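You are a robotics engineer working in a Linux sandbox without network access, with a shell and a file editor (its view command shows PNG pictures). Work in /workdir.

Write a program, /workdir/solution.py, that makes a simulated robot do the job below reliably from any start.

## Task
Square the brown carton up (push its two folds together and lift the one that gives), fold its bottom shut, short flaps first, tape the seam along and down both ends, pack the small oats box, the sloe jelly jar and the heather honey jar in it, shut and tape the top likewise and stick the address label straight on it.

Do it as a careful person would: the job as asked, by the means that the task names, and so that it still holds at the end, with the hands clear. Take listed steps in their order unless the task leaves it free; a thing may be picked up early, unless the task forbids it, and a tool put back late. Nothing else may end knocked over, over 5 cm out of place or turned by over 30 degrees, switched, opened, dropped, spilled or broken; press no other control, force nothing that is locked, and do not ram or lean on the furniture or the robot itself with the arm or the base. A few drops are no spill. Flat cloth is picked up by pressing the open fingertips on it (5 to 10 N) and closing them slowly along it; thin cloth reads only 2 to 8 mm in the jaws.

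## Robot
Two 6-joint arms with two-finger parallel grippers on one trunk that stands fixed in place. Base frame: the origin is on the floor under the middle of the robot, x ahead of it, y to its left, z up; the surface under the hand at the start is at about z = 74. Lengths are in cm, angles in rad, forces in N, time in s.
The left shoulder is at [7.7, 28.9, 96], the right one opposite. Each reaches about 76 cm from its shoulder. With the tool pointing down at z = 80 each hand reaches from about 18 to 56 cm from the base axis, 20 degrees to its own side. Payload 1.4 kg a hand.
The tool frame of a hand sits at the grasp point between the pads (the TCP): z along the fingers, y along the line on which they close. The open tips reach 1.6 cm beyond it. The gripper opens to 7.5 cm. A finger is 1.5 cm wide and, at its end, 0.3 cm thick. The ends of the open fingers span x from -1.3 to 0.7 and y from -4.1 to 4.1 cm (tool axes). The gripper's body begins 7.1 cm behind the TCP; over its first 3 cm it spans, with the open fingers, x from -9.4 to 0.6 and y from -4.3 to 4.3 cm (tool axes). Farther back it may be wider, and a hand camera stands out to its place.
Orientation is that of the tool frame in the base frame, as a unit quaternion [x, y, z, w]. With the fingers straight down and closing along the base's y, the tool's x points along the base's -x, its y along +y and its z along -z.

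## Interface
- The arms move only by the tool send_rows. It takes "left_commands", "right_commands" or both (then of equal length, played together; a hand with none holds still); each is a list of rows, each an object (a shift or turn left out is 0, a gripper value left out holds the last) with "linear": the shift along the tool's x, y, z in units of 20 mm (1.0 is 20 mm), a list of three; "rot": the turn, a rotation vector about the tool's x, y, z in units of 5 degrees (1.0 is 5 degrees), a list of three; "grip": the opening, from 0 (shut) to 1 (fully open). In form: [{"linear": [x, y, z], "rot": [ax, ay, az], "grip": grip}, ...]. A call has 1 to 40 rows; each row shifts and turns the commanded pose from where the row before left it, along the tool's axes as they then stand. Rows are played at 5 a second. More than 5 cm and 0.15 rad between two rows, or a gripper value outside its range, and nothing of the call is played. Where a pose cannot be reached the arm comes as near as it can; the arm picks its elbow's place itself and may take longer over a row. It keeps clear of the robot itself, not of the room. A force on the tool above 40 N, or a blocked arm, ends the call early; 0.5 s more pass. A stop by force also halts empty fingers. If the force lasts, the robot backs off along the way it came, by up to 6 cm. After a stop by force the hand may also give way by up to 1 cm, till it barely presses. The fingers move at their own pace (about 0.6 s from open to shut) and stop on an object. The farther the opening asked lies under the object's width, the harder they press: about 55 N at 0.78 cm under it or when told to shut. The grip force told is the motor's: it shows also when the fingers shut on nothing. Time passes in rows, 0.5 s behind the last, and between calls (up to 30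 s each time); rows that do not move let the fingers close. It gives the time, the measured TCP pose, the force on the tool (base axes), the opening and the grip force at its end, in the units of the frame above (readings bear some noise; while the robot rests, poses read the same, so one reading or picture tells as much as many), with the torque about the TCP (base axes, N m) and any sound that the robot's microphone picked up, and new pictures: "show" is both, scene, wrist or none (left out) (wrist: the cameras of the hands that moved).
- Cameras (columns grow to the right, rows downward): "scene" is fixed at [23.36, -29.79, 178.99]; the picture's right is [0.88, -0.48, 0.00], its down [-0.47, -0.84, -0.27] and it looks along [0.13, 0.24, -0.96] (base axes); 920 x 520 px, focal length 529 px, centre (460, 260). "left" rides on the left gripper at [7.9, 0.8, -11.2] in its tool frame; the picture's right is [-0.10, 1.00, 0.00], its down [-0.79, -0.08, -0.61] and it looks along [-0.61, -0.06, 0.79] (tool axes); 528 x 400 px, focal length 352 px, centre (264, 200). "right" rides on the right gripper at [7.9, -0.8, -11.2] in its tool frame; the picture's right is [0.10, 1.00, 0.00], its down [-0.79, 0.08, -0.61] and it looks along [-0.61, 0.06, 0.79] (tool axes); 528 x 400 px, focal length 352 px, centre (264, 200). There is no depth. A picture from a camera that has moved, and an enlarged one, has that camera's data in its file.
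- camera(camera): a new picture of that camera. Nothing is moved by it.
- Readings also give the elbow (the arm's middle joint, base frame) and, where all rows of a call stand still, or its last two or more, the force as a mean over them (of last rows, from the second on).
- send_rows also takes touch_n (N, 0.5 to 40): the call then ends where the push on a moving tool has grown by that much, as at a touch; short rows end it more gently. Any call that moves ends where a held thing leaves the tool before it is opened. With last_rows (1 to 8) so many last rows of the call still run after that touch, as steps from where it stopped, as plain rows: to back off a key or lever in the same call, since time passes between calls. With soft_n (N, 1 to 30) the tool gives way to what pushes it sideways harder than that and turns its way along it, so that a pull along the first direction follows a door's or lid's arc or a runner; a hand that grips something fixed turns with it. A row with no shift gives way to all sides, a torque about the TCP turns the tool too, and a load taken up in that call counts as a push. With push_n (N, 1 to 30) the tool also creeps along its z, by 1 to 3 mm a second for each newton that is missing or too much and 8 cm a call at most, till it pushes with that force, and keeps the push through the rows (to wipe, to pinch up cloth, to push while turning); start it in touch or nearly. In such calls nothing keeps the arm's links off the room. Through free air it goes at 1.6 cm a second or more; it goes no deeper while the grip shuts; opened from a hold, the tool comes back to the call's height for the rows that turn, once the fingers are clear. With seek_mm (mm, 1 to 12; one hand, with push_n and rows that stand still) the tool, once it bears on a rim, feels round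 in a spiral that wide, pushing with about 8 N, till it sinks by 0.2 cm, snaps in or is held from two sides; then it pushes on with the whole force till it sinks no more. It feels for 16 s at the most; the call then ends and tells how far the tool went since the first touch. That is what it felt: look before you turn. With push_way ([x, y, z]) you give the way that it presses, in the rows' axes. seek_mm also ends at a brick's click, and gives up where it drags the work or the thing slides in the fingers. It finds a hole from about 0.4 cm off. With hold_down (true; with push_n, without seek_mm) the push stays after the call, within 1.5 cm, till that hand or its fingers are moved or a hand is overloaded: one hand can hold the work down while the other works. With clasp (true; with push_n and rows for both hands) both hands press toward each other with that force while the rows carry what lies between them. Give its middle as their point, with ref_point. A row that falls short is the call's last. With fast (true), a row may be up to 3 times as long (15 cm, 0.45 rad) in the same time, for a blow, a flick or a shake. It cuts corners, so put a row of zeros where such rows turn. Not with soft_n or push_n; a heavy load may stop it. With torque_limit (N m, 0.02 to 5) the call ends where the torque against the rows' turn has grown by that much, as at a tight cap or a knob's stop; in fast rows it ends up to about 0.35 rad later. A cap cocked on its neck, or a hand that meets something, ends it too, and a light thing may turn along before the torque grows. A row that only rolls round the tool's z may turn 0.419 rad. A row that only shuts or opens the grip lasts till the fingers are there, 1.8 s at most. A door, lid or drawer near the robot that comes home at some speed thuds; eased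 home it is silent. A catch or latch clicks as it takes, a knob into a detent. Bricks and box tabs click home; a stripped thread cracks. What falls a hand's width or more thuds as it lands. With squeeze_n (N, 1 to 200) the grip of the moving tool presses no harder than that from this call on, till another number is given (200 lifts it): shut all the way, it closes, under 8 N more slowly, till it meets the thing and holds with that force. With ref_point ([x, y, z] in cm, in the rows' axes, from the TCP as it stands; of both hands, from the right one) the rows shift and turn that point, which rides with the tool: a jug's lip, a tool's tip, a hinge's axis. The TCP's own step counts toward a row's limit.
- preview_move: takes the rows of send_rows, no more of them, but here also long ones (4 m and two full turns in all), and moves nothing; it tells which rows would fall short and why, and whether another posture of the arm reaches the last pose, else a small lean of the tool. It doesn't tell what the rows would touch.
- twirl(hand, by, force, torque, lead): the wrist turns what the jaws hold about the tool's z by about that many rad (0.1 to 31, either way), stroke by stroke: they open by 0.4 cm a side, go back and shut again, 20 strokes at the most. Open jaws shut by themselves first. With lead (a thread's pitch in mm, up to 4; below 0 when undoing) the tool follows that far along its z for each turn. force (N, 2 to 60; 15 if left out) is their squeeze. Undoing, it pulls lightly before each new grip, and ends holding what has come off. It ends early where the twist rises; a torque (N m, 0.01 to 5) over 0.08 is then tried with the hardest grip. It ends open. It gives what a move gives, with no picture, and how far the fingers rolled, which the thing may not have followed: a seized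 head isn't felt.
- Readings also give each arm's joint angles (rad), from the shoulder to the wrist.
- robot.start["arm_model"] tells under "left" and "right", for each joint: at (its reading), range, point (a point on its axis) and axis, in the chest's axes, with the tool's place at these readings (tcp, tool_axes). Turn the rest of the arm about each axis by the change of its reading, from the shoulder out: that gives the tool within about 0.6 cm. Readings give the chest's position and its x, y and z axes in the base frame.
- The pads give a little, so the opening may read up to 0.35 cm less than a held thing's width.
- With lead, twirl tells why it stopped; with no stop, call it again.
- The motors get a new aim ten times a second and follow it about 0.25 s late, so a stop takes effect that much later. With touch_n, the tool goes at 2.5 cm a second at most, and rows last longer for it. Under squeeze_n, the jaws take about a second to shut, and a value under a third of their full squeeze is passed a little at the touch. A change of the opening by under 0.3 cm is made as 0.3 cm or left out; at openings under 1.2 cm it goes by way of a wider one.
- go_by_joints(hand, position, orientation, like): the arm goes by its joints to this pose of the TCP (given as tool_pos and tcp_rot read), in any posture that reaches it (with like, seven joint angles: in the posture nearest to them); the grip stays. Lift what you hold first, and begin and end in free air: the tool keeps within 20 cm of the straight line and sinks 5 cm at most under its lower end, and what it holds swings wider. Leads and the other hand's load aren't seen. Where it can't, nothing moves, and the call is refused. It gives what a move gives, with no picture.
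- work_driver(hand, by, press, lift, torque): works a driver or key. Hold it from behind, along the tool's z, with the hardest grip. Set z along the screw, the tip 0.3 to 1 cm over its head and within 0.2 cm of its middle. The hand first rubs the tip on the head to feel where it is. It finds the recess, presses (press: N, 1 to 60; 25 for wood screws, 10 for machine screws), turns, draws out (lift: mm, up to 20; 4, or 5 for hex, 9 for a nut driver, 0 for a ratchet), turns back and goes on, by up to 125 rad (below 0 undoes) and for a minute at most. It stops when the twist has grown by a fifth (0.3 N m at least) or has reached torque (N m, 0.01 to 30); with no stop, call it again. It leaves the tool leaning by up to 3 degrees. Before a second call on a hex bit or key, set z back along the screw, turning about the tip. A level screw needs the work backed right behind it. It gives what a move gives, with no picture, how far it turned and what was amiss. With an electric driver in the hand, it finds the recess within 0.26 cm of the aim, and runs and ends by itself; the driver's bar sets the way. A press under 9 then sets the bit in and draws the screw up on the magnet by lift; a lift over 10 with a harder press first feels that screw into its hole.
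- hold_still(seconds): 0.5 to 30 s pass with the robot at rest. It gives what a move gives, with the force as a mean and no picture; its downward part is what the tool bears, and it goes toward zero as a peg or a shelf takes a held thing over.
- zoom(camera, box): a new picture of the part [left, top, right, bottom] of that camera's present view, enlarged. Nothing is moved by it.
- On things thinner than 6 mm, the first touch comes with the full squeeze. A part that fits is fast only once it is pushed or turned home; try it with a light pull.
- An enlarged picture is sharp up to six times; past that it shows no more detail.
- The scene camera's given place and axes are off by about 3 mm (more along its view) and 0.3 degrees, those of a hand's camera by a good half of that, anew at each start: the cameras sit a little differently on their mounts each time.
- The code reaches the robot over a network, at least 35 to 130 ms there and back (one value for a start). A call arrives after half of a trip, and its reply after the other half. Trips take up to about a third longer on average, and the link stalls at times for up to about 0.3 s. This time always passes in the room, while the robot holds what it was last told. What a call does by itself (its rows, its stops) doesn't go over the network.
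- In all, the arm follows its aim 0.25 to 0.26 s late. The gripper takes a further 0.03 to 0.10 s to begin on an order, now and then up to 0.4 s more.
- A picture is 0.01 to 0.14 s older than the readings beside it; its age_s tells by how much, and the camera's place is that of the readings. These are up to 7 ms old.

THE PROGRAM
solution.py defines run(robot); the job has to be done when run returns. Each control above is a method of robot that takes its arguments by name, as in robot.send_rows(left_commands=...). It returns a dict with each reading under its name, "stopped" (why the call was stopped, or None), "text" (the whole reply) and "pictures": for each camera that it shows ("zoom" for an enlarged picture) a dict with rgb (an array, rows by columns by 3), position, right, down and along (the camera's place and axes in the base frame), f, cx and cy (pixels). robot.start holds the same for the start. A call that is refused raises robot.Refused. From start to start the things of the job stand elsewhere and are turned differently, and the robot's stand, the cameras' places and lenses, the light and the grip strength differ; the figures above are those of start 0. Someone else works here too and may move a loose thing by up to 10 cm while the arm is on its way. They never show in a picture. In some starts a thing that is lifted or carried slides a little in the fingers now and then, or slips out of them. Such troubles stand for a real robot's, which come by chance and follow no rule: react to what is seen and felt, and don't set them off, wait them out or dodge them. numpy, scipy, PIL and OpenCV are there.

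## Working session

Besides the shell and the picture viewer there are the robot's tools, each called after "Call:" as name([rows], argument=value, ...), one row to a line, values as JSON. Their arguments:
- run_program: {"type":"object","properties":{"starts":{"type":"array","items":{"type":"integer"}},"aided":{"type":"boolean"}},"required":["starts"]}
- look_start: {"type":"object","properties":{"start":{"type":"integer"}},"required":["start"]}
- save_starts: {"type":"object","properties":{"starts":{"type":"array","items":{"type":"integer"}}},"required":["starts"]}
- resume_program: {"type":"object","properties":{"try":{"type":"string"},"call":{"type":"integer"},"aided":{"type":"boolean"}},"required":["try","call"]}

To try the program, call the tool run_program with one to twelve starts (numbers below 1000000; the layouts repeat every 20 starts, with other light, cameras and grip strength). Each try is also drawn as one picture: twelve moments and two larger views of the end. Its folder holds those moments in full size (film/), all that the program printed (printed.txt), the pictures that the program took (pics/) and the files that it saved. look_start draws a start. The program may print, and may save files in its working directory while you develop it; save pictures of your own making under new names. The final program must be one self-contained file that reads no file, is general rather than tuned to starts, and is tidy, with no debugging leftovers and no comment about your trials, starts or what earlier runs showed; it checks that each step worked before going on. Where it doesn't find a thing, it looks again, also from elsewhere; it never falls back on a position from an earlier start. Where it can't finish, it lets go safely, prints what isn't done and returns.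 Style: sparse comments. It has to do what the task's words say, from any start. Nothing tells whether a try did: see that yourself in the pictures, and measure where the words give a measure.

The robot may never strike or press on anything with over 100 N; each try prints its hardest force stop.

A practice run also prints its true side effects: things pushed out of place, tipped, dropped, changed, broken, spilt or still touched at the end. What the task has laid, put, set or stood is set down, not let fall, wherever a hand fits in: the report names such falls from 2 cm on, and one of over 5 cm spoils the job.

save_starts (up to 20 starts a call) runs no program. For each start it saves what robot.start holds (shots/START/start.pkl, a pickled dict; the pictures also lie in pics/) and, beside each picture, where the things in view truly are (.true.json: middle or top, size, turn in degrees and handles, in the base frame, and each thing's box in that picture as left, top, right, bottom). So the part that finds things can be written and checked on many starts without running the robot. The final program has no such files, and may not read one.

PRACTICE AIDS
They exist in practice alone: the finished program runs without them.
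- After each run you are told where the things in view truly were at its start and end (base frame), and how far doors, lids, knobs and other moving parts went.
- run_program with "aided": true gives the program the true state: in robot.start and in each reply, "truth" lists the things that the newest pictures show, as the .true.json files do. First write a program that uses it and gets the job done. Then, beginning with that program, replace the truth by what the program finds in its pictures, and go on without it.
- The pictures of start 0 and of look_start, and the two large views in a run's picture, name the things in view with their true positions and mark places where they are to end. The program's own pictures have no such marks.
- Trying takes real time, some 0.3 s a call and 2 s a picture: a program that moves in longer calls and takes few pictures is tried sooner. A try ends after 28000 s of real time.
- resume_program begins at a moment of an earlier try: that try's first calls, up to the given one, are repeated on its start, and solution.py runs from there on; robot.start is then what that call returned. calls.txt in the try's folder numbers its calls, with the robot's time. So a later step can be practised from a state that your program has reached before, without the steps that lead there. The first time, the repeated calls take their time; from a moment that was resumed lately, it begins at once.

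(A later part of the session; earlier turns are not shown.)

```bash
cd /workdir/dev; cat s_flaps.py s_tape.py s_pack.py
```

```text
# ---------------------------------------------------------------- folding an end shut

def tool_ways(tilts=(0, 12, 22, 33, 44)):
    for tilt in tilts:
        for lean in np.radians(np.arange(0, 360, 45 if tilt else 360)):
            for roll in np.radians(np.arange(0, 360, 30)):
                yield turn(np.cross(heading(lean), Z), rad(tilt)) @ turn(Z, roll) @ DOWN


WAYS = np.array(list(tool_ways()))
CREASE = {"left": 34, "right": 34, "front": 54, "back": 54}
ACROSS = {"left": "right", "right": "left", "front": "back", "back": "front"}


def touching(p, R, push):
    """Tool pose whose shut fingertips just meet a surface at p, pushing along `push`."""
    k = R.T @ unit(push)
    return tip(p, R, vec(-0.3 + 0.9 * np.clip(3 * k[0], -1, 1), 0.3 * np.clip(3 * k[1], -1, 1), 1.6))


def leaning(carton, hand, tilt):
    """Fingers down, camera toward the robot, and the hand leant to its own side."""
    return axes(-Z + math.tan(rad(tilt)) * SIDE[hand] * carton.a, x=-carton.b)


def on_flap(carton, name, along, r, angle, off=0.0):
    """A place on the flap's outer face and the way to push there."""
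    middle, way, inward, _ = carton.wall(name)
    f = rad(angle)
    push = inward * math.cos(f) - carton.u * math.sin(f)
    return middle + HINGE[name] * carton.u + along * way + r * (carton.u * math.cos(f) + inward * math.sin(f)) - (BOARD + off) * push, push


def flap_step(carton, name, along, angle, r, off=0.0):
    return (*on_flap(carton, name, along, r, angle, off), carton.but(**{name: rad(angle)}), name + " flap")


def wall_step(carton, name, along, off):
    return (*on_flap(carton, name, along, -1.0, 0, off), carton, name)


def pinching(carton, name, along, tilt, roll, deep=3.4):
    middle, way, inward, _ = carton.wall(name)
    p = middle + (HINGE[name] + FLAP - deep) * carton.u + along * way - BOARD / 2 * inward
    return tip(p, axes(-carton.u + math.tan(rad(tilt)) * way, x=roll * way))


def shearing_hands(now, spot, blocks):
    upright = standing(now.o, azimuth(now.a), 12.6, now.angle)
    states = [upright.but(blend(upright.T, spot.T, s), a) for s, a in ((0, now.angle), (0.5, rad(65)), (1, rad(90)), (1, rad(120)), (1, rad(148)))]
    rooms, holds = [], {}
    for h, name, places in (("left", "front", (-8.8, -7.5, -6)), ("right", "right", (0, -2, 2))):
        variants = []
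        for tilt, roll, along in itertools.product((12, 24, 36, 44), (1, -1), places):
            way = [pinching(c, name, along, tilt, roll) for c in states]
            cramped = max(0, 1.0 + 0.1 - margin(h, way[0], upright.blocks(name + " flap", name), 4.5))
            if holds:
                cramped += max(0, 2 - apart(balls("left", holds["left"][-1]), balls(h, way[-1])))
            variants.append((abs(tilt - 24) / 60 + abs(along - places[0]) / 10 + cramped, way))
        room, (cost, holds[h]) = pick(h, variants, blocks)
        rooms.append(room - cost)
    return rooms + [min(apart(balls("left", A), balls("right", B)) for A, B in zip(*holds.values()))], holds


PLOUGH = (22, 5.6, 0, 5), (42, 5.8, 0, 7.5), (58, 5.7, 0.15, 8.5), (75, 5.0, 0.55, 10.5), (91, 4.3, 1, 15)
HOOK = (30, 30, BOARD, 4.6, 0), (52, 50, BOARD, 4.6, 2), (63, 38, 1.9, 4.8, 9), (73, 16, 3.0, 5.0, 11), (83, -3, 3.7, 5.1, 12), (91, -3, 4.5, 5.2, 19)


def astride(carton, name, along, tilt, roll, angle, lean, opening, r):
    """Tool pose with the outer fingertip on a flap and the inner one beyond its edge."""
    _, way, inward, _ = carton.wall(name)
    up, across = (carton.u * math.cos(rad(a)) + inward * math.sin(rad(a)) for a in (lean, lean + 90))
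    return tip(on_flap(carton, name, along, r, angle)[0] + opening / 2 * across, axes(math.tan(rad(tilt)) * way - up, x=roll * way))


def back_hand(carton, blocks):
    variants = []
    for tilt, roll, along, lean in itertools.product((-33, -22, -10, 0, 12), (1, -1), (3, 5), (0, 10, 20)):
        steps = (0, lean, BOARD, 4.6), (lean, lean, BOARD, 4.6), *(step[:4] for step in HOOK)
        way = [astride(carton, "back", along + 2 * (roll > 0), tilt, roll, *step) for step in steps]
        variants.append((abs(tilt + 22) / 60 + lean / 25 + along / 20, way[1:], way))
    room,v = pick("right", variants, blocks, opening=3.0); print(carton.T[:3,:3].T@v[1][0][:3,2], carton.T[:3,:3].T@v[1][0][:3,0], [why('right',T,blocks,3.0) for T in v[2]])
    return room,v


def front_hand(carton, blocks, other):
    sweep = [block(*carton.but(back=rad(a)).panels()["back flap"]) for a in (25, 45, 65)]
    variants = []
    for along, tilt, (first, last), roll in itertools.product((-3, -5, -7), (33, 42), ((0, 35), (8, 35), (0, 45), (0, 25)), (0, -20)):
        at = lambda s: turn(carton.a, rad(first + s * (last - first))) @ leaning(carton, "left", tilt) @ turn(Z, -s * rad(roll))
        way = [touching(p, at(s), push) for a, r, s, _ in PLOUGH for p, push in [on_flap(carton, "front", along, r, a)]]
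        start = touching(on_flap(carton, "front", along, 5.8, 0, 3.2)[0], at(0), carton.b)
        cramped = max(0, 0.8 - clearance(balls("left", way[-1]), sweep))
        variants.append((cramped + abs(along) / 15 + tilt / 60 + first / 15 + last / 100, [start] + way))
    room,v = pick("left", variants, blocks, other=other); print(v[0], carton.T[:3,:3].T@(apply(v[1][0],TIP)-carton.o), carton.T[:3,:3].T@v[1][0][:3,2], carton.T[:3,:3].T@v[1][-1][:3,2], [why('left',T,blocks,other=other) for T in v[1]])
    return room,v


class Folder(Opener):
    def finger_way(self, hand, steps, wanted, other=None):
        """The hand's best orientation for fingertip steps (place, push, carton, panel pushed)."""
        fixed = self.around()
        raked = lambda c, name: name.endswith("flap") and c.flaps[name[:-5]] < rad(40)
        scenes = [(fixed + c.blocks(name), [] if raked(c, name) else [block(*c.panels()[name])]) for _, _, c, name in steps]
        best = -99.0, None, None
        for price, R in sorted(((3.5 * gap(pose(R=R), pose(R=wanted))[1], R) for R in turn(Z, azimuth(steps[0][2].a)) @ WAYS), key=lambda w: w[0]):
            room = 1.8
            for (p, push, _, _), (blocks, worked) in zip(steps[::-1], scenes[::-1]):
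                if room - price <= best[0]:
                    break
                room = min(room, margin(hand, touching(p, R, push), blocks, worked=worked, other=other))
            if room - price > best[0]:
                best = room - price, room, R
        c=steps[0][2]; print('   finger', hand, c.T[:3,:3].T@best[2][:,2], c.T[:3,:3].T@best[2][:,0], *[why(hand, touching(p, best[2], push), b, worked=w, other=other) for (p,push,_,_),(b,w) in zip(steps,scenes)])
        return best[2]

    def shear(self, spot):
        """Both hands work the creases past square, so that the carton stays square."""
        room, holds = shearing_hands(self.carton, spot, self.around()); print('   shear', room)
        self.travel(**{h: ease(h, backed(way[0], 4.5)) for h, way in holds.items()}, grips={"left": 4.5, "right": 4.5})
        self.move(**{h: way[0] for h, way in holds.items()}, speed=8)
        self.move(**{h: way[0] for h, way in holds.items()}, rest=2, grips={"left": 0, "right": 0}, squeeze_n=25); show(self,'pinch'); self.look()
        up = lambda T: backed(T, 0, 0.8)
        self.move(**{h: [up(T) for T in way] for h, way in holds.items()}, speed=10); show(self,'sheared'); self.look()
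        self.move(**{h: [up(way[3]), up(way[2]), way[2]] for h, way in holds.items()}, speed=10); show(self,'square'); self.look(spot)

    def let_go(self, hand, opening=3.0):
        self.jaws(hand, opening)
        self.go(hand, ease(hand, backed(self.aim[hand], 4.5)), speed=10)

    def pinch(self, hand, name, along):
        carton, other = self.carton, self.cloud(OTHER[hand])
        variants = [(abs(tilt - 25 * SIDE[hand]) / 60 + abs(d) / 6, [pinching(carton, name, along + d, tilt, roll)])
                    for tilt in (-44, -33, -22, -10, 10, 22, 33, 44) for roll in (1, -1) for d in (0, -2, 2)]
        room, (_, (T,)) = pick(hand, variants, self.around() + carton.blocks(name, name + " flap"), opening=4.5, other=other); print('   pinch', round(room,1))
        self.travel(**{hand: ease(hand, backed(T, 4.5))}, grips={hand: 4.5})
        self.go(hand, T, speed=8)
        self.jaws(hand, 0, squeeze_n=25)

    def rake(self, hand, name, arc, tilt, backing=None):
        """A fingertip takes a flap through the (angle, radius, place along it) steps while the other hand holds the carton."""
        carton, holder = self.carton, OTHER[hand]
        inward, held = carton.wall(name)[2], self.at(holder) if backing is None else backing
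        steps = [flap_step(carton, name, arc[0][2], 0, 4.8, 3.0)] + [flap_step(carton, name, along, a, r) for a, r, along in arc]
        R = self.finger_way(hand, steps, leaning(carton, hand, tilt), self.cloud(holder, held))
        if hand == 'left' and name == 'left': R = axes(carton.T[:3,:3] @ vec(0.14, 0.14, -0.98), x=-carton.b)
        start, *way = [touching(p, turn(np.cross(Z, inward), rad(max(0, deg(c.flaps[name]) - 135) / 3)) @ R, push) for p, push, c, _ in steps]
        start = pose(inward) @ start
        while clearance(balls(hand, start)[:-LINKS], [block(*carton.panels()[name + " flap"])]) < 1.5:
            start = pose(-0.5 * inward) @ start
        if backing is None:
            self.travel(**{hand: ease(hand, start)}, grips={hand: 0})
        else:
            self.travel(**{hand: ease(hand, start), holder: ease(holder, pose(2 * inward) @ held)}, grips={hand: 0, holder: 0})
            self.go(holder, held, speed=8)
        more, brace, drift = 0.0, np.zeros(3), np.zeros(3)
        for (a, r, _), T in zip(arc, way):
            push = on_flap(carton, name, 0, r, max(30, a - 12))[1]
            for _ in range(3):
                force = (CREASE[name] * min(1.25, 0.6 + a / 200) / r + more) * push
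                self.move(**{hand: pushing(hand, pose(drift) @ T, force), holder: pushing(holder, held, brace - force * [1, 1, 0] - 2 * Z)}, speed=10)
                drift = inward * ((apply(self.at(holder), TIP) - apply(held, TIP)) @ inward)
                lag = apply(T, TIP) + drift - apply(self.at(hand), TIP)
                if a == arc[-1][0]: self.look()
                more, brace = np.clip(more + 1.5 * lag @ push, 0, 4), 0.6 * brace - drift
                if lag @ push < 0.8:
                    break
        way = [pose(drift) @ T for (a, _, _), T in zip(arc, way) if a > 55]
        self.move(**{hand: way[-2::-1] + [backed(way[0], 0, 4)], holder: held}, speed=15)

    def fold_short(self, hand, most=165):
        """While the other hand pinches the front flap, a fingertip folds the short flap far in, so that it stays level.
        It pushes beside the front flap, or the carton would shear."""
        self.carton = self.carton.but(angle=math.pi / 2)
        self.rake(hand, hand, [(42, 6.4, -5.7), (62, 6.0, -5.5), (80, 5.5, -5.2), (100, 5.1, -5)] + [(128, 4.9, -5)] * (most > 140) + [(most, 4.9, -5)], 0)

    def fold_long(self):
        """The right hand takes the back flap by its edge; the left ploughs the front flap down with its sloped side and keeps it there."""
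        carton, fixed = self.carton, self.around()
        room, (_, _, back) = back_hand(carton, fixed); print('   back', room)
        self.travel(right=ease("right", backed(back[0], 4.5)), grips={"right": 4.5})
        self.go("right", back[0], speed=8)
        self.go("right", back[1], grip=0, rest=3, squeeze_n=25); self.look()
        room, (_, front) = front_hand(carton, fixed, np.vstack([balls("right", T, 3) for T in back[1:]])); print('   front', room)
        self.travel(left=ease("left", front[0]), grips={"left": 0})
        for T, (a, r, _, force) in zip(front[1:], PLOUGH):
            force = force * on_flap(carton, "front", 0, r, max(45, a - 5))[1]
            self.move(left=pushing("left", T, force), right=pushing("right", back[1], -force * [1, 1, 0] - 2 * Z), speed=8)
            print(a, carton.T[:3,:3].T@(apply(T,TIP)-apply(self.at('left'),TIP)), end=''); self.look()
        for T, (a, lean, opening, r, force) in zip(back[2:], HOOK):
            force = force * on_flap(carton, "back", 0, r, a - 5)[1]
            self.move(left=pushing("left", front[-1], -15 * Z - 0.3 * force * [1, 1, 0]), right=pushing("right", T, force), grips={"right": opening if opening > 1 else 0}, speed=8)
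            print(a, carton.T[:3,:3].T@(apply(T,TIP)-apply(self.at('right'),TIP)), end=''); self.look()

    def hold_shut(self, along, force=19):
        """The left hand's open fingers press both long flaps down."""
        carton = self.carton
        variants = [(abs(tilt - 30) / 40, [astride(carton, "front", along, tilt, -1, 90, 0, 5.0, 5.0)]) for tilt in (20, 30, 40)]
        room, (_, (shut,)) = pick("left", variants, self.around(), opening=5.0, other=self.cloud("right")); print('   hold', room, shut[:3,0])
        self.travel(left=backed(shut, 0, 3), grips={"left": 5.0})
        self.go("left", [backed(shut, 0, 0.5), pushing("left", shut, -force * Z)], speed=8)
        self.held = shut

    def lift_off(self, hand):
        self.go(hand, [pushing(hand, self.at(hand), -3 * Z), ease(hand, backed(self.at(hand), 0, 4))], speed=10)


# ---------------------------------------------------------------- taping

ROLLER, WHEEL, WEIGHT = vec(22.9, -3.35, 0), 1.25, vec(11, 1, 0)
GRIP = pose((4.5, 0, -0.9), axes(vec(math.sin(rad(18)), 0, -math.cos(rad(18))), x=X))
GUN = vec((-4.5, 0, 0, 1.7), (-1.5, 0, 0, 1.7), (12.4, 2.6, 0, 3.0), *[(12.4 + 3.3 * math.cos(a), 2.6 + 3.3 * math.sin(a), w, 2.1) for a in np.radians(np.arange(0, 360, 45)) for w in (-1.2, 1.2)],
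          *[(u, v, w, 1.3) for u, v in ((22.9, -3.35), (20.5, -1.5), (18, -2.5)) for w in (-1.7, 1.7)])


def gun_at(p, way, slope):
    """The gun with its roller at p; its handle leans by `slope` the way that it goes."""
    u, v = -Z * math.cos(rad(slope)) - way * math.sin(rad(slope)), Z * math.sin(rad(slope)) - way * math.cos(rad(slope))
    return tip(p, np.column_stack([u, v, np.cross(u, v)]), ROLLER)


class Taper(Folder):
    def wielding(self, gun, force=0 * Z):
        roller = apply(inv(self.grip), ROLLER)
        return self.bearing("right", ease("right", gun @ self.grip, roller), (force, roller))

    def take_gun(self):
        T = self.gun @ GRIP
        self.travel(right=backed(T, 0, 7), grips={"right": 6})
        self.go("right", backed(T, 0, 1), speed=8)
        self.settle("right", T)
        self.jaws("right", 0, squeeze_n=200)
        self.grip, self.home = GRIP, self.at("right")
        self.load["right"] = np.column_stack([apply(inv(GRIP), GUN[:, :3]), GUN[:, 3]])
        self.weight["right"] = [(5 * Z, apply(inv(GRIP), WEIGHT))]
        self.cradle = self.things.pop("gun")
        self.go("right", [self.wielding(self.gun), self.wielding(backed(self.gun, 0, 10))], speed=8)

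    def roller(self):
        return apply(self.at("right") @ inv(self.grip), ROLLER)

    def put_gun(self):
        self.grip = GRIP
        gun = self.home @ inv(GRIP)
        self.travel(right=backed(self.home, 0, 9))
        self.go("right", [self.wielding(backed(gun, 0, 2.5)), self.wielding(gun)], speed=5)
        self.go("right", self.home, speed=3)
        self.settle("right", self.home, tries=1)
        self.jaws("right", 6)
        self.load["right"], self.weight["right"], self.things["gun"] = (), (), self.cradle
        self.go("right", ease("right", backed(self.aim["right"], 0, 7)), speed=10)

    def roll(self, *steps):
        """Takes the roller through (along, up, slope, force along, force up) steps."""
        c = self.carton
        self.go("right", [self.wielding(gun_at(c.o + a * c.a + u * c.u, -c.a, slope), fa * c.a + fu * c.u) for a, u, slope, fa, fu in steps], speed=4)

    def stroke(self):
        """Tapes up the right end and along the seam, while the left hand holds the carton till the tape does."""
        c, top, end = self.carton, HINGE["front"] + BOARD + WHEEL, LONG + BOARD + WHEEL
        low = top - WHEEL - 5.8
        self.travel(right=gun_at(c.o + (end + 6) * c.a + low * c.u, -c.a, -8) @ self.grip); self.sight_gun('start')
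        self.roll((end + 2, low, -8, 0, 0)); self.sight_gun('near')
        self.roll((end, low, -8, -5, 0), (end, top - 1.5, -8, -5, 0.5)); self.sight_gun('up', False)
        self.roll((end, top + 0.35, -8, -1.5, 0.5), (end - 1.3, top + 0.35, -6, -1, -0.5), (10, top, -3, -1, -5), (4, top, 5, -1, -6)); self.sight_gun('top')
        self.go("left", [pushing("left", self.held, -5 * Z), backed(self.held, 0, 3)], speed=8)
        self.travel(left=ASIDE["left"])
        self.roll((-6.5, top, 5, -0.3, -6)); self.sight_gun('end')
        for slope in (-20, -35, -45, -53, -60):
            self.roll((-6.5, top, slope, 0, -5)); self.sight_gun('cut')
            if "snap" in self.last["text"]:
                break
        self.roll((-6.5, top, slope, 0, 0), (-6.5, top + 5, -35, 0, 0)); self.sight_gun('off')


# ---------------------------------------------------------------- turning the carton

def spinning_hands(carton, spot, by, blocks):
    """Two fingertips that turn the carton from opposite walls as they take it to the spot."""
    states = [carton.but(pose(carton.o + s * (vec(*spot[:2], carton.o[2]) - carton.o), turn(Z, s * by) @ carton.T[:3, :3])) for s in np.linspace(0, 1, 7)]
    plans = []
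    for walls in itertools.permutations(HINGE, 2):
        if ACROSS[walls[0]] != walls[1]:
            continue
        rooms, ways = [], {}
        for hand, name in zip(SIDE, walls):
            variants = []
            for roll, tilt, lean in itertools.product((1, -1), (0.2, 0.45, 0.7), (0, 0.45, -0.45)):
                way = []
                for c in states:
                    middle, _, inward, half = c.wall(name)
                    along = np.cross(inward, Z)
                    p = middle + math.copysign(half - 2, by) * along + 2.8 * Z - BOARD * inward
                    way.append((touching(p, axes(tilt * inward + lean * along - Z, x=roll * along), inward), inward))
                cramped = max(0, 1.2 - margin(hand, way[0][0], worked=carton.blocks()))
                variants.append((tilt + abs(lean) + cramped, [T for T, _ in way[::2]], way))
            room, (cost, _, ways[hand]) = pick(hand, variants, blocks)
            rooms.append(room - cost)
        rooms += [apart(balls("left", A), balls("right", B)) - 3.5 for (A, _), (B, _) in zip(*ways.values())]
        plans.append((min(rooms), ways, states[-1]))
    return max(plans, key=lambda plan: plan[0])


def tumbled(carton, spot, s):
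    """The carton part of the way through a quarter turn that takes its top away from the robot."""
    c = carton.but(pose(carton.o + s * (vec(*spot[:2], carton.o[2]) - carton.o), turn(carton.a, -s * math.pi / 2) @ carton.T[:3, :3]))
    return c.but(pose((TABLE + BOARD / 2 - c.cloud()[:, 2].min()) * Z) @ c.T)


def clasping_hands(carton, spot, blocks):
    """Fingertips on the end walls, at places from which the carton hangs a quarter turn on."""
    parts = np.linspace(0, 1, 7)
    states, rooms, ways = [tumbled(carton, spot, s) for s in parts], [], {}
    pivot = vec(0, -5.2, -2.0)
    for hand in SIDE:
        inward, variants = SIDE[hand] * carton.a, []
        for slope, middle, roll in itertools.product((25, 35, 45), range(-30, 16, 15), (0, 45, 135, 180, -45, -135)):
            way = []
            for c, s in zip(states, parts):
                down = turn(carton.a, rad(middle - 50 * (s - 0.5))) @ -Z
                R = axes(math.cos(rad(slope)) * inward + math.sin(rad(slope)) * down, x=np.cross(inward, down)) @ turn(Z, rad(roll))
                way.append(touching(apply(c.T, pivot) - (LONG + BOARD) * inward, R, inward))
            cramped = max(0, 1.6 - min(margin(hand, way[k], worked=states[k].blocks()) for k in (0, 6)))
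            variants.append((slope / 60 + abs(middle) / 100 + abs(math.sin(rad(roll))) + cramped, way[::2], way))
        room, (cost, _, ways[hand]) = pick(hand, variants, blocks)
        rooms.append(room - cost)
    return min(rooms), ways, states[-1]


class Turner(Taper):
    def tumble(self, spot):
        room, ways, after = clasping_hands(self.carton, spot, self.around()); print('   tumble', room, *[self.carton.T[:3,:3].T@w[0][:3,k] for w in ways.values() for k in (2,0)])
        inward = {h: SIDE[h] * self.carton.a for h in SIDE}
        off = lambda h, T, up=0: ease(h, pose(up * Z - 2.5 * inward[h]) @ T)
        hold = lambda h, T, up, lift=0.7: pushing(h, ease(h, backed(T, 0, up)), 11 * inward[h] + lift * Z)
        self.travel(**{h: off(h, way[0], 2) for h, way in ways.items()}, grips={"left": 0, "right": 0})
        self.move(**{h: [off(h, way[0]), way[0], hold(h, way[0], 0, 0)] for h, way in ways.items()}, speed=7); show(self,'clasp'); self.look()
        self.move(**{h: [hold(h, T, 1.0) for T in way] for h, way in ways.items()}, speed=8, spin=0.4); show(self,'turned'); self.look(after)
        self.move(**{h: [hold(h, way[-1], -1.2, 0), backed(way[-1], 0, -0.5), off(h, way[-1]), off(h, way[-1], 3)] for h, way in ways.items()}, speed=7)
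        self.look(after)

    def spin(self, spot, by):
        room, ways, after = spinning_hands(self.carton, spot, by, self.around()); print('   spin', room)
        self.travel(**{h: ease(h, pose(4 * Z - 2 * way[0][1]) @ way[0][0]) for h, way in ways.items()}, grips={"left": 0, "right": 0})
        self.move(**{h: [pose(-2 * way[0][1]) @ way[0][0]] + [pushing(h, T, 0.8 * inward) for T, inward in way] for h, way in ways.items()}, speed=8)
        self.move(**{h: [ease(h, pose(up * Z - 2.5 * way[-1][1]) @ way[-1][0]) for up in (0, 5)] for h, way in ways.items()}, speed=10)
        self.look(after)


# ---------------------------------------------------------------- packing

JAR, OATS = vec(5.2, 5.2, 6.2), vec(9, 5, 3.6)
FLOOR = -HINGE["front"]


def flaring_hand(carton, hand, blocks):
    """A fingertip bends the short flap outward from within."""
    variants = []
    for tilt, roll in itertools.product((-8, 0, 8), (-30, 0, 30)):
        R = leaning(carton, hand, tilt) @ turn(Z, rad(roll))
        way = []
        for angle, r, off in ((0, 6.0, 2.5), (-20, 6.0, 0), (-40, 5.6, 0), (-58, 5.2, 0)):
            p, push = on_flap(carton, hand, -2.5, r, angle, -BOARD - off)
            way.append((touching(p, R, -push), -push * (0 if off else min(1, -angle / 50) * CREASE[hand] / r)))
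        variants.append((abs(tilt) / 20 + abs(roll) / 60, [T for T, _ in way] + [backed(way[0][0], 0, 3)], way))
    return pick(hand, variants, blocks + carton.blocks(hand + " flap"))


class Packer(Turner):
    def flare(self):
        plans = {h: flaring_hand(self.carton, h, self.around()) for h in SIDE}; print('   flare', [p[0] for p in plans.values()])
        ways = {h: plan[1][2] for h, plan in plans.items()}
        self.travel(**{h: ease(h, backed(way[0][0], 0, 3.5)) for h, way in ways.items()}, grips={"left": 0, "right": 0})
        self.move(**{h: [pushing(h, T, force) for T, force in way] for h, way in ways.items()}, speed=8); show(self,'flared'); self.look()
        self.move(**{h: [way[2][0], ease(h, backed(way[1][0], 0, 4))] for h, way in ways.items()}, speed=10)
        self.look()
```

```bash
cd /workdir/dev; cat dbg.py; echo ------; cat e21.py; echo ------; cat e24.py; echo -----; cat tools.py lay.py mock.py
```

```text
import pickle, os
np.set_printoptions(precision=2, suppress=True, linewidth=160, legacy='1.25')
QUIET = False
def show(rig, tag, hands=('left','right')):
    if QUIET: return
    s = f"[{rig.last['time']:.1f}] {tag}"
    for h in hands:
        T, C = rig.at(h), rig.aim[h]
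        s += f" | {h[0]} {np.round(T[:3,3],1)} e{np.round(T[:3,3]-C[:3,3],1)} r{deg(gap(T,C)[1]):.1f} F{np.round(rig.force(h)).astype(int)} w{rig.width(h):.2f}"
    if rig.last['stopped']: s += ' STOP ' + rig.last['stopped'][:110]
    t = rig.last['text']
    for line in t.split('\n'):
        if not (line.startswith(('time','left_','right_','chest','left joints','right joints','stopped'))): s += ' // ' + line[:200]
    print(s)
_scene = {}
def snap(rig, c, span=50):
    if 'p' not in _scene:
        _scene['p'] = rig.robot.start.get('pictures',{}).get('scene') or rig.picture('scene')
    p = _scene['p']
    u, v = project(p, c); k = p['f'] / ((np.asarray(c)-p['position'])@p['along']) * span / 2
    kx = k*920/520
    u = np.clip(u, min(kx,460), 920-min(kx,460)); v = np.clip(v, min(k,260), 520-min(k,260))
    return rig.picture('scene', [max(0,u-kx), max(0,v-k), min(920,u+kx), min(520,v+k)])
def truth(rig, name, fresh=None):
    src = fresh if fresh is not None else rig.last
    for t in src.get('truth') or []:
        if t['name'] == name: return t
def carton_state(rig, tag=''):
    if QUIET: return
    T = rig.robot.zoom(camera='scene', box=[0,0,920,520]).get('truth') if False else rig._truth
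    s = tag
    for t in T:
        n = t['name']
        if n == 'brown carton': s += f" front{t['centre']} yaw{t['yaw']} tilt{t['tilt']}"
        elif n.startswith('brown carton') and 'now' in t: s += ' ' + ''.join(w[0] if w not in('bottom','top','back') else {'bottom':'B','top':'T','back':'k'}[w] for w in n.split()[2:]) + f"={t['now']:.1f}"
        elif n == 'red tape gun': s += f" gun{t['centre']} yaw{t['yaw']} tilt{t['tilt']}"
    print('   truth:', s)
LOG = []
def _pic(self, camera, box=None):
    r = self.robot.camera(camera=camera) if box is None else self.robot.zoom(camera=camera, box=[int(round(b)) for b in box])
    self._truth = r.get('truth') or []
    LOG.append({'cam':camera,'truth':self._truth,'left':self.at('left'),'right':self.at('right'),'aim':dict(self.aim),'last':{k:v for k,v in self.last.items() if k!='pictures'}})
    if not QUIET: pickle.dump(LOG, open('log.pkl','wb'))
    return r['pictures'][camera if box is None else 'zoom']
Rig.picture = _pic
def view_pose(hand, target, dirs, dists=(24,28,20,32), row=90):
    """best reachable tool pose whose camera sees target at the given row, looking along one of dirs"""
    p, Rm = mount(hand)
    best = None
    for d in dirs:
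        d = unit(d)
        for dist in dists:
            for roll in np.arange(0, 360, 15):
                x0 = np.cross(d, Z) if abs(d[2]) < 0.99 else Y
                Rc = axes(d, x=turn(d, rad(roll)) @ x0) @ turn(X, -math.atan((200-row)/352))
                R = Rc @ Rm.T
                T = pose(np.asarray(target) - d*dist - R @ p, R)
                q, room = solve(hand, T)
                low = min(apply(T, vec(a,b,c))[2] for a,b,c in [(0,4,2),(0,-4,2),(-9.4,4.5,-7),(-9.4,-4.5,-7),(9,0,-11)])
                sc = min(room,0.3) - 0.02*abs(q[5]) - 0.002*abs(dist-dists[0]) - max(0, 78-low)
                if best is None or sc > best[0]: best = (sc, T)
    if best[0] < -0.04: print('  ! view pose poor', best[0])
    return best[1]
def best_roll(hand, p, z, y):
    c = [tip(p, axes(z, y=s*np.asarray(y))) for s in (1, -1)]
    return max(c, key=lambda T: min(solve(hand, T)[1], 0.3) - 0.01*abs(solve(hand, T)[0][5]))[:3,:3]

def choose(hand, points, z, y=None, x=None, cone=25, at=TIP):
    """orientation near the wanted one that keeps room at all points"""
    best = None
    for R0 in ([axes(z, y=s*np.asarray(y)) for s in (1,-1)] if y is not None else [axes(z, x=x)]):
        for a in np.linspace(-cone, cone, 7):
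            for b in np.linspace(-cone, cone, 7):
                for c in (-cone, 0, cone):
                    rv = np.radians([a,b,c]); R = R0 @ Rotation.from_rotvec(rv).as_matrix()
                    sc = min(0.2, min(solve(hand, tip(p, R, at))[1] for p in points))*5 - np.linalg.norm(rv)
                    if best is None or sc > best[0]: best = (sc, R)
    return best[1]

KP = vec(80,80,80,10,10,10)
def jac(hand, T, at):
    q = solve(hand, T)[0]; p = apply(chain(hand,q)[0], at)
    return q, np.column_stack([(apply(chain(hand, q+1e-4*d)[0], at)-p)/1e-4 for d in np.eye(6)])
def loaded(hand, T, F, at=TIP):
    """aim that puts the tool at T while it pushes with F"""
    q, J = jac(hand, T, at)
    return chain(hand, q + J.T@np.asarray(F,float)/100/KP)[0]
def flat_frame(robot):
    t = [t for t in robot.start['truth'] if t['name']=='brown carton back wall'][0]
    yaw = [t for t in robot.start['truth'] if t['name']=='brown carton inside'][0]['yaw']
    e = vec(math.cos(rad(yaw)), math.sin(rad(yaw)), 0); n = np.cross(Z, e)
    return vec(*t['centre'][:2], 74) - 15*e, e, n
def peek(rig, tag=''):
    rig.picture('scene'); carton_state(rig, tag)

RESUME = None
class Counting:
    def __init__(s, robot, n=0):
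        s.r, s.n, s.start, s.Refused = robot, n, robot.start, robot.Refused
    def __getattr__(s, name):
        f = getattr(s.r, name)
        def g(**k):
            out = f(**k); s.n += 1
            return out
        return g
def begin(robot):
    rig = Job(Counting(robot, RESUME['n'] if RESUME else 0))
    if RESUME:
        rig.aim = RESUME['aim']; rig.last = RESUME['last']; _scene.update(RESUME['scene']); rig.__dict__.update(thaw(RESUME.get('mem',{})))
    return rig, (RESUME['state'] if RESUME else None)
def ck(rig, name, state=None):
    if QUIET: return
    sc = {'p': {k:v for k,v in _scene['p'].items() if k!='rgb'}} if 'p' in _scene else {}
    pickle.dump({'n':rig.robot.n,'aim':rig.aim,'last':{k:v for k,v in rig.last.items() if k!='pictures'},'state':state,'scene':sc,'name':name,'mem':freeze({k:v for k,v in rig.__dict__.items() if k not in ('robot','last','aim','_truth')})}, open(f'ck_{name}.pkl','wb'))
    print(f'-- ck {name} call {rig.robot.n}')
def thing(rig, name):
    for t in (getattr(rig,'_truth',None) or []) + (rig.robot.start.get('truth') or []):
        if t['name'] == name: return t
def others(rig, skip=('brown carton','small oats','sloe','heather','label feeder')):
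    if QUIET: return
    for t in rig._truth:
        if not t['name'].startswith(skip): print('     ', {k:v for k,v in t.items() if k not in ('box',)})
def gun_true(g, guess):
    def res(x):
        R=Rotation.from_rotvec(x).as_matrix()@guess[:3,:3]
        h=np.array(g['handles'][0]); c=np.array(g['centre'])
        half=np.abs(R[2])@vec(30.7,12.5,5.8)/2
        return np.r_[(R@vec(9.4,1.65,0)-(c-h))/0.1, wrap(math.atan2(R[1,0],R[0,0])-rad(g['yaw']))*57/0.4*math.hypot(R[0,0],R[1,0]), (deg(math.acos(np.clip(R[2,2],-1,1)))-g['tilt'])/0.4, (2*half-(g['foot_top_z'][1]-g['foot_top_z'][0]))/0.1]
    s=least_squares(res,np.zeros(3)+1e-3)
    return pose(g['handles'][0],Rotation.from_rotvec(s.x).as_matrix()@guess[:3,:3])
def burdened(hand, T, loads):
    """aim that puts the tool at T under outside forces [(point in tool axes, force)]"""
    q = solve(hand, T)[0]; tau = np.zeros(6)
    for at, F in loads:
        tau += jac(hand, T, at)[1].T @ np.asarray(F,float)/100
    return chain(hand, q - tau/KP)[0]

def carton_true(rig):
    """frame (a: left to right, b: front to back, c) and wall angle from the truth of the newest picture"""
    T = {t['name'][13:]:t for t in rig._truth if t['name'].startswith('brown carton')}
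    th = [t['now'] if k != 'back wall' else 180-t['now'] for k,t in T.items() if k.endswith('wall')]
    def parts(x):
        a, b, c = Rotation.from_rotvec(x[3:6]).as_matrix().T; c = -c
        s = a*math.cos(x[6]) + b*math.sin(x[6]); m = a*math.sin(x[6]) - b*math.cos(x[6])
        W = {'front':(-7.5*s,-b,5.08),'back':(7.5*s,b,5.08),'left':(-11*a,-m,4.62),'right':(11*a,m,4.62)}
        out = []
        for k,t in T.items():
            w = k.split()
            if k == '': out.append(x[:3]+W['front'][0]+0.175*W['front'][1]-t['centre'])
            elif k.endswith('wall'): out.append(x[:3]+W[w[0]][0]+0.175*W[w[0]][1]-t['centre'])
            elif k.endswith('flap'):
                up = c if w[1]=='top' else -c; o,nrm,h = W[w[0]]; f = rad(t['now'])
                out.append(x[:3]+o+h*up+3.8*(up*math.cos(f)-nrm*math.sin(f))+0.175*(nrm*math.cos(f)+up*math.sin(f))-t['centre'])
        return np.r_[np.concatenate(out), [10*(x[6]-rad(v)) for v in th]]
    best = min((least_squares(parts, np.r_[40,-20,82,r,1.3]) for r in Rotation.random(6,random_state=1).as_rotvec()), key=lambda s:s.cost)
    a, b, c = Rotation.from_rotvec(best.x[3:6]).as_matrix().T
    flaps = {k.split()[0][0].replace('b','k')+k.split()[1][0].upper():t['now'] for k,t in T.items() if k.endswith('flap')}
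    print(f"   o{np.round(best.x[:3],1)} yaw{deg(math.atan2(a[1],a[0])):.0f} {np.round(-c,2) if abs(c[2])<0.999 else ''} th{deg(best.x[6]):.1f}", ' '.join(f'{k}={v:.0f}' for k,v in sorted(flaps.items(), key=lambda kv:kv[0][::-1]) if abs(v)>3.5))
    return best.x[:3], a, b, -c, best.x[6], flaps
def spy(rig, fake=None):
    rig.picture('scene')
    return fake if QUIET else carton_true(rig)

_play = Rig.play
def _play2(self, paths, grips=None, **o):
    stop = _play(self, paths, grips, **o)
    if not QUIET and 'heard' in self.last['text']: print('   ~', self.last['time'], [l for l in self.last['text'].split('\n') if 'heard' in l])
    if stop and not QUIET:
        extra = [l[:220] for l in self.last['text'].split('\n') if not l.startswith(('time','left','right','chest'))]
        print('   ! stop at', self.last['time'], str(stop)[:200], extra if not self.last['stopped'] else '')
    return stop
Rig.play = _play2

def freeze(x):
    if isinstance(x, Carton): return ('CARTON', x.T, x.angle, x.flaps, x.lower)
    if isinstance(x, dict): return {k:freeze(v) for k,v in x.items() if k!='rgb'}
    return x
def thaw(x):
    if isinstance(x, tuple) and len(x)==5 and isinstance(x[0],str) and x[0]=='CARTON': return Carton(*x[1:])
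    if isinstance(x, dict): return {k:thaw(v) for k,v in x.items()}
    return x
def true_things(rig):
    for t in (rig.robot.start.get('truth') or []) + (getattr(rig,'_truth',None) or []):
        n = t['name']
        if n in ('small oats box','label feeder') or n.endswith('jar'):
            rig.things[n] = [block(pose(t['centre'], turn(Z,rad(t['yaw']))), t['size'], 2.4 if n.endswith('jar') else 0)]
        elif n == 'address label': rig.things[n] = [block(pose(t['centre'], turn(Z,rad(t['yaw']))), t['size'])]
        elif n == 'carton leaflet':
            rig.things[n] = [block(pose(t['centre'], turn(Z,rad(t['yaw'])))@pose((0,-3.8,0),turn(X,rad(-20))), (42,2,28.2))]
        elif n == 'red tape gun' and t['tilt'] < 3 and t['centre'][2] < 77.5:
            G = pose(t['handles'][0], turn(Z,rad(t['yaw']))); rig.gun = G
            rig.things['gun'] = [block(G,(12,3.2,2.4)), block(G@pose((12.4,2.6,0)),(10.7,10.7,5.8),2.5), block(G@pose((20,-2,0)),(9,6,5.8))]
def true_carton(rig, guess, end='B'):
    rig.picture('scene')
    if QUIET: return guess
    o,a,b,c,th,fl = carton_true(rig); true_things(rig)
    cands=[]
    for end,other,u in (('B','T',-c),('T','B',c)):
        for sa in (1,-1):
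            bb=np.cross(u,sa*a); sb=np.sign(bb@b)
            names=dict(zip('lr',('left','right')[::sa])); names.update(zip('fk',('front','back')[::int(sb)]))
            T=pose(o,np.column_stack([sa*a,bb,u]))
            cands.append(Carton(T, th if sa*sb>0 else math.pi-th, {n:rad(fl.get(k+end,deg(guess.flaps[n]))) for k,n in names.items()}, {n:rad(fl.get(k+other,deg(guess.lower[n]))) for k,n in names.items()}))
    return min(cands,key=lambda k:gap(k.T,guess.T)[1])

def why(hand, T, blocks=(), opening=0.0, load=(), worked=(), other=None):
    q, room = solve(hand, T); joints = chain(hand, q)[1]; cloud = balls(hand, T, opening, load, joints)
    upper = np.column_stack([np.linspace(joints[0], joints[1], 8), [4.1] * 8])
    d = {'j%d'%np.argmin(np.minimum(q-LOW,HIGH-q)) if room>=np.minimum(q-LOW,HIGH-q).min()-1e-9 else 'reach':30*room, 'stand':clearance(cloud[:-7],[STAND]), 'self':apart(cloud[:-12],cloud[-7:]), 'worked':1+clearance(cloud[TIPS:],worked), 'other':99 if other is None else apart(cloud,other)-1.5,
         'table':1.0 + (cloud[TIPS:, 2] - cloud[TIPS:, 3]).min() - TABLE}
    for i,b in enumerate(blocks): d['b%d'%(i-len(blocks))] = clearance(cloud,[b])
    k = min(d,key=d.get); return f'{k}:{d[k]:.1f}'

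class Job(Packer):
    def look(self, guess=None):
        self.carton = true_carton(self, guess or self.carton)
        return self.carton
    def sight_gun(self, tag='', fix=True):
        import io,contextlib
        if QUIET: return
        with contextlib.redirect_stdout(io.StringIO()): c = self.look()
        g = thing(self,'red tape gun'); T = gun_true(g, self.at('right')@inv(self.grip))
        M = c.T[:3,:3].T; r = M@(apply(T,ROLLER)-c.o); m = M@(apply(self.at('right')@inv(GRIP),ROLLER)-c.o)
        print('  ', tag, 'o',np.round(c.o[:2],1),round(deg(azimuth(c.a))),'roller', np.round(r,1), 'nominal-true', np.round(m-r,1), 'psi %.0f' % deg(math.atan2(T[:3,0]@c.a, -T[2,0])), 'w', np.round(M@T[:3,2],2))
        if fix: self.grip = inv(T)@self.at('right')
------
def run(robot):
    rig, st = begin(robot); at = RESUME['name'] if RESUME else 'start'
    if at == 'start':
        c,e,n=flat_frame(robot); rig.edge=20; true_things(rig); rig.carton=lying(c,azimuth(e),rad(2))
        rig.travel(**ASIDE,grips={'left':0,'right':0}); rig.look()
        for _ in range(2):
            spot,room = rig.flat_spot(rig.carton, rig.around()); print('spot',room)
            if spot is rig.carton: break
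            rig.drag(spot); rig.look(spot)
        c=rig.carton; A,C,e,n=folds(c)
        rig.push_open(); rig.look(lying(A+11*e,azimuth(e),rad(42))); ck(rig,'lying'); at='lying'
        if rig.carton.angle<0.4: return
    if at == 'lying':
        goal = standing((40,-16),rad(-80),12.6,rad(45))
        rig.stand_up(goal); rig.let_go('right',5); rig.look(goal); ck(rig,'stand'); at = 'stand'
    if at == 'stand':
        rig.shear(standing((38,-12),rad(-75),12.6)); ck(rig,'square'); at = 'square'
    if at == 'square':
        rig.let_go('right'); rig.look()
        rig.fold_short('right'); rig.look(rig.carton.but(right=1.5))
        if rig.carton.flaps['right']<1.2: return
        rig.let_go('left'); rig.travel(left=ease('left',pose(-7*rig.carton.a)@rig.aim['left'])); rig.pinch('right','front',8); rig.look()
        rig.fold_short('left'); rig.look(rig.carton.but(left=1.5)); ck(rig,'short'); at = 'short'
        if rig.carton.flaps['left']<1.2: return
    if at == 'short':
        rig.let_go('right'); rig.travel(left=ease('left',pose(-6*rig.carton.a-8*rig.carton.b)@rig.aim['left'])); rig.look(); rig.fold_long(); rig.look(rig.carton.but(front=0.8,back=0.8)); ck(rig,'long'); at='long'
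        if min(rig.carton.flaps['front'],rig.carton.flaps['back'])<0.6: return
    if at == 'long':
        rig.lift_off('left'); rig.hold_shut(-7); rig.look(); rig.lift_off('right'); rig.look(); ck(rig,'held'); at='held'
    if at=='held':
        rig.take_gun(); rig.stroke(); ck(rig,'cut'); rig.put_gun(); rig.look(); others(rig); ck(rig,'put'); at='put'
    if at=='put':
        for k in range(3):
            rig.spin((38,-13), ((rad(105)-azimuth(rig.carton.a))%(2*math.pi))/(3-k))
        rig.look(rig.carton.but(rig.carton.T@pose(R=turn(Z,math.pi)))); ck(rig,'spun'); at='spun'
    if at=='spun':
        rig.hold_shut(-7); rig.take_gun(); rig.stroke(); rig.put_gun(); rig.look(); others(rig); ck(rig,'taped'); snap(rig,rig.carton.o,40)
------
def run(robot):
    rig, st = begin(robot); at = RESUME['name']
    if at=='taped':
        rig.look(); rig.spin((38,-13),rad(-75)-azimuth(rig.carton.a)); rig.carton.lower = dict.fromkeys(HINGE,0.0)
        rig.tumble((38,-13)); ck(rig,'side')
        if rig.carton.o[2]>84: return
        at='side'
    if at=='side':
        c=rig.carton; rig.look(lying(c.o,azimuth(c.a),rad(90)))
        goal=standing((38,-13),rad(-75),5.45); rig.stand_up(goal); rig.let_go('right',5); rig.look(goal)
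        ck(rig,'upright'); at='upright'
        if rig.carton.o[2]>80: return
    if at=='upright':
        rig.flare(); ck(rig,'flared'); rig.travel(**ASIDE); snap(rig,rig.carton.o,40)
-----
import json, glob, os, sys
exec(open('/workdir/dev/kin.py').read()+open('/workdir/dev/rig.py').read())
from PIL import Image
np.set_printoptions(precision=2, suppress=True, linewidth=160)
def load(f):
    p=json.load(open(f[:-4]+'.json')); p={k:(np.array(v) if isinstance(v,list) else v) for k,v in p.items()}
    p['rgb']=np.array(Image.open(f).convert('RGB')); return p
def latest():
    return sorted(glob.glob('/workdir/runs/*'),key=lambda s:int(os.path.basename(s).split('_')[0]))[-1]
def ortho(p,T,ur,vr,k=20,grid=2):
    us=np.arange(ur[0],ur[1],1/k); vs=np.arange(vr[1],vr[0],-1/k)
    U,V=np.meshgrid(us,vs)
    uv=project(p,apply(T,np.stack([U,V,0*U],-1))).astype(np.float32)-0.5
    im=cv2.remap(p['rgb'],uv[...,0],uv[...,1],cv2.INTER_CUBIC)
    if grid:
        o=im.copy()
        for u in np.arange(math.ceil(ur[0]/grid)*grid,ur[1],grid):
            x=int(round((u-ur[0])*k)); cv2.line(o,(x,0),(x,o.shape[0]),(0,255,0),1); cv2.putText(im,f'{u:g}',(x+2,12),0,0.4,(255,255,0));cv2.putText(o,f'{u:g}',(x+2,12),0,0.4,(255,255,0))
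        for v in np.arange(math.ceil(vr[0]/grid)*grid,vr[1],grid):
            y=int(round((vr[1]-v)*k)); cv2.line(o,(0,y),(o.shape[1],y),(0,255,0),1); cv2.putText(im,f'{v:g}',(2,y-2),0,0.4,(255,255,0));cv2.putText(o,f'{v:g}',(2,y-2),0,0.4,(255,255,0))
        im=cv2.addWeighted(im,0.7,o,0.3,0)
    return im
def save(im,name='z'):
    Image.fromarray(im).save(f'/workdir/pics/{name}.jpg',quality=90)
exec(open('/workdir/dev/tools.py').read())
import pickle
def survey(s):
    d=glob.glob(f'/workdir/runs/01[45]_start{s}')[0]
    T={}
    for c in ['scene','left','right']:
        for t in json.load(open(f'/workdir/shots/{s}/pics/000_{c}.true.json'))['things']: T[t['name']]=t
    for l in pickle.load(open(d+'/log.pkl','rb')):
        for t in l['truth']: T[t['name']]=t
    P={c:load(sorted(glob.glob(d+f'/pics/*_{c}.png'))[-1]) for c in ('scene','left','right')}
    return T,P
if __name__=='__main__':
    ims=[]
    for s in range(20):
        T,P=survey(s)
        F=pose((0,0,74),np.column_stack([-Y,X,Z]))
        im=ortho(P['scene'],F,(-45,85),(0,90),k=3.4,grid=10)
        cv2.putText(im,str(s),(5,40),0,1,(255,0,0),2)
        ims.append(im)
        g=T.get('red tape gun'); l=T.get('carton leaflet')
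        print(s,'gun',g and (g['handles'][0][:2],g['yaw']),'leaf',l and (l['centre'][:2],l['yaw']))
    save(np.vstack([np.hstack(ims[i:i+4]) for i in range(0,20,4)]))
"""Kinematic dry run of solution.py: only checks reach and row limits."""
import sys, pickle, json, numpy as np, importlib.util, os
from scipy.spatial.transform import Rotation
spec = importlib.util.spec_from_file_location('sol', '/workdir/solution.py'); sol = importlib.util.module_from_spec(spec); spec.loader.exec_module(sol)
class Mock:
    class Refused(Exception): pass
    def __init__(s, n, start=None):
        s.start = pickle.load(open(f'/workdir/shots/{n}/start.pkl','rb'))
        T = {}
        for c in ['scene','left','right']:
            for t in json.load(open(f'/workdir/shots/{n}/pics/000_{c}.true.json'))['things']: T[t['name']] = t
        s.start['truth'] = list(T.values())
        if start: s.start.update(start)
        s.T = {h: sol.pose(s.start[h+'_tool_pos'], Rotation.from_quat(s.start[h+'_tcp_rot']).as_matrix()) for h in sol.SIDE}
        if getattr(sol,'RESUME',None): s.T = {h: T.copy() for h,T in sol.RESUME['aim'].items()}
        s.t = 0; s.n = 0; s.w = {h: s.start[h+'_width'] for h in sol.SIDE}
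    def reply(s):
        r = dict(s.start); r['time'] = s.t; r['text'] = ''; r['stopped'] = None
        for h in sol.SIDE:
            r[h+'_tool_pos'] = s.T[h][:3,3].tolist(); r[h+'_tcp_rot'] = Rotation.from_matrix(s.T[h][:3,:3]).as_quat().tolist(); r[h+'_width'] = s.w[h]
        r['pictures'] = dict(s.start['pictures']); r['pictures']['zoom'] = r['pictures']['scene']
        return r
    def send_rows(s, left_commands=None, right_commands=None, **o):
        s.n += 1
        for h, rows in (('left', left_commands), ('right', right_commands)):
            if not rows: continue
            assert len(rows) <= 40
            worst = (9, None)
            for r in rows:
                l, a = np.array(r.get('linear',[0,0,0]))*2, np.array(r.get('rot',[0,0,0]))*np.radians(5)
                assert np.linalg.norm(l) <= 5.001 and np.linalg.norm(a) <= 0.1501, (l, a)
                s.T[h] = s.T[h] @ sol.pose(l, Rotation.from_rotvec(a).as_matrix())
                if 'grip' in r: s.w[h] = r['grip']*7.5
                q, room = sol.solve(h, s.T[h])
                if room < worst[0]: worst = (room, q, s.T[h][:3,3])
            if worst[0] < 0.04: print('MOCK call', s.n, h, 'room %.2f' % worst[0], np.round(worst[1],2), np.round(worst[2],1))
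        s.t += len(left_commands or right_commands)/5 + 0.6
        return s.reply()
    def camera(s, **k): s.n += 1; return s.reply()
    zoom = hold_still = camera
if __name__ == '__main__':
    os.chdir('/tmp'); sol.QUIET = True
    start = pickle.load(open(sys.argv[2],'rb')) if len(sys.argv) > 2 else None
    m = Mock(int(sys.argv[1]), start); sol.run(m); print('mock time', round(m.t), 'calls', m.n)
```

```bash
cd /workdir/dev; cat mont.py crop.py res.py build.sh; python3 mont.py z 2 760 ../shots/3/pics/000_scene.png ../shots/3/pics/000_left.png ../shots/12/pics/000_scene.png ../shots/12/pics/000_right.png; ls ../runs | tail -3; ls ../runs/074_start27 ../runs/074_start27/pics | head -50
```

```text
import sys, glob, os
from PIL import Image, ImageDraw
# mont.py out cols width files...
out, cols, w = sys.argv[1], int(sys.argv[2]), int(sys.argv[3])
fs = sys.argv[4:]
ims = [Image.open(f).convert('RGB') for f in fs]
h = max(int(i.height * w / i.width) for i in ims if i.width/i.height>1.5) if any(i.width/i.height>1.5 for i in ims) else max(int(i.height * w / i.width) for i in ims)
M = Image.new('RGB', (cols * w, h * ((len(ims) + cols - 1) // cols)))
for k, (i, f) in enumerate(zip(ims, fs)):
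    s = min(w / i.width, h / i.height)
    i = i.resize((int(i.width * s), int(i.height * s)), Image.LANCZOS)
    d = ImageDraw.Draw(i); d.rectangle([0,0,7*len(os.path.basename(f)),12],fill=(0,0,0)); d.text((2, 0), os.path.basename(f)[:-4], fill=(255, 255, 0))
    M.paste(i, ((k % cols) * w, (k // cols) * h))
M.save(f'/workdir/pics/{out}.jpg', quality=88)
print(M.size)
# crop.py x y z span cols idx... : crops of the latest run's scene pictures round a point
exec(open('/workdir/dev/tools.py').read())
R=os.environ.get('RUN') and glob.glob('/workdir/runs/%03d_*'%int(os.environ['RUN']))[0] or latest()
c=np.array(sys.argv[1:4],float); span=float(sys.argv[4]); cols=int(sys.argv[5])
fs=sorted([f for f in glob.glob(R+'/pics/*.png') if f.endswith(('scene.png','zoom.png'))])
idx=[int(i) for i in sys.argv[6:]] or range(len(fs))
ims=[]; W=min(500,1500//cols)
for i in idx:
    p=load(fs[i]); u,v=project(p,c); k=p['f']/((c-p['position'])@p['along'])*span/2
    im=cv2.warpAffine(p['rgb'],np.array([[W/2/k,0,W/2-u*W/2/k],[0,W/2/k,W/2-v*W/2/k]]),(W,W),flags=cv2.INTER_CUBIC)
    cv2.putText(im,f'{i} '+os.path.basename(fs[i])[:-4],(3,14),0,0.5,(255,255,0)); ims.append(im)
while len(ims)%cols: ims.append(0*ims[0])
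save(np.vstack([np.hstack(ims[i:i+cols]) for i in range(0,len(ims),cols)])); print(len(fs),[os.path.basename(f)[:3] for f in fs])
import sys,glob,pickle,base64
run=glob.glob('/workdir/runs/%03d_*'%int(sys.argv[1]))[0]
b=open(f'{run}/ck_{sys.argv[2]}.pkl','rb').read()
open('/workdir/dev/resume.py','w').write(f"import base64\nRESUME = pickle.loads(base64.b64decode({base64.b64encode(b)!r}))\n")
print(run.split('/')[-1], 'call', pickle.loads(b)['n'])
#!/bin/bash
# usage: build.sh part1.py part2.py ... -> ../solution.py
cd /workdir/dev
cat "$@" > ../solution.py
python3 -m py_compile ../solution.py && echo built
(1520, 858)
072_start27
073_start27
074_start27
../runs/074_start27:
calls.txt
ck_flared.pkl
ck_side.pkl
ck_upright.pkl
film
film.png
log.pkl
pics
printed.txt
solution.py

../runs/074_start27/pics:
234_scene.json
234_scene.png
235_scene.json
235_scene.png
239_scene.json
239_scene.png
242_scene.json
242_scene.png
244_scene.json
244_scene.png
246_scene.json
246_scene.png
247_scene.json
247_scene.png
252_scene.json
252_scene.png
254_scene.json
254_scene.png
257_scene.json
257_scene.png
260_scene.json
260_scene.png
262_scene.json
262_scene.png
264_zoom.json
264_zoom.png
```

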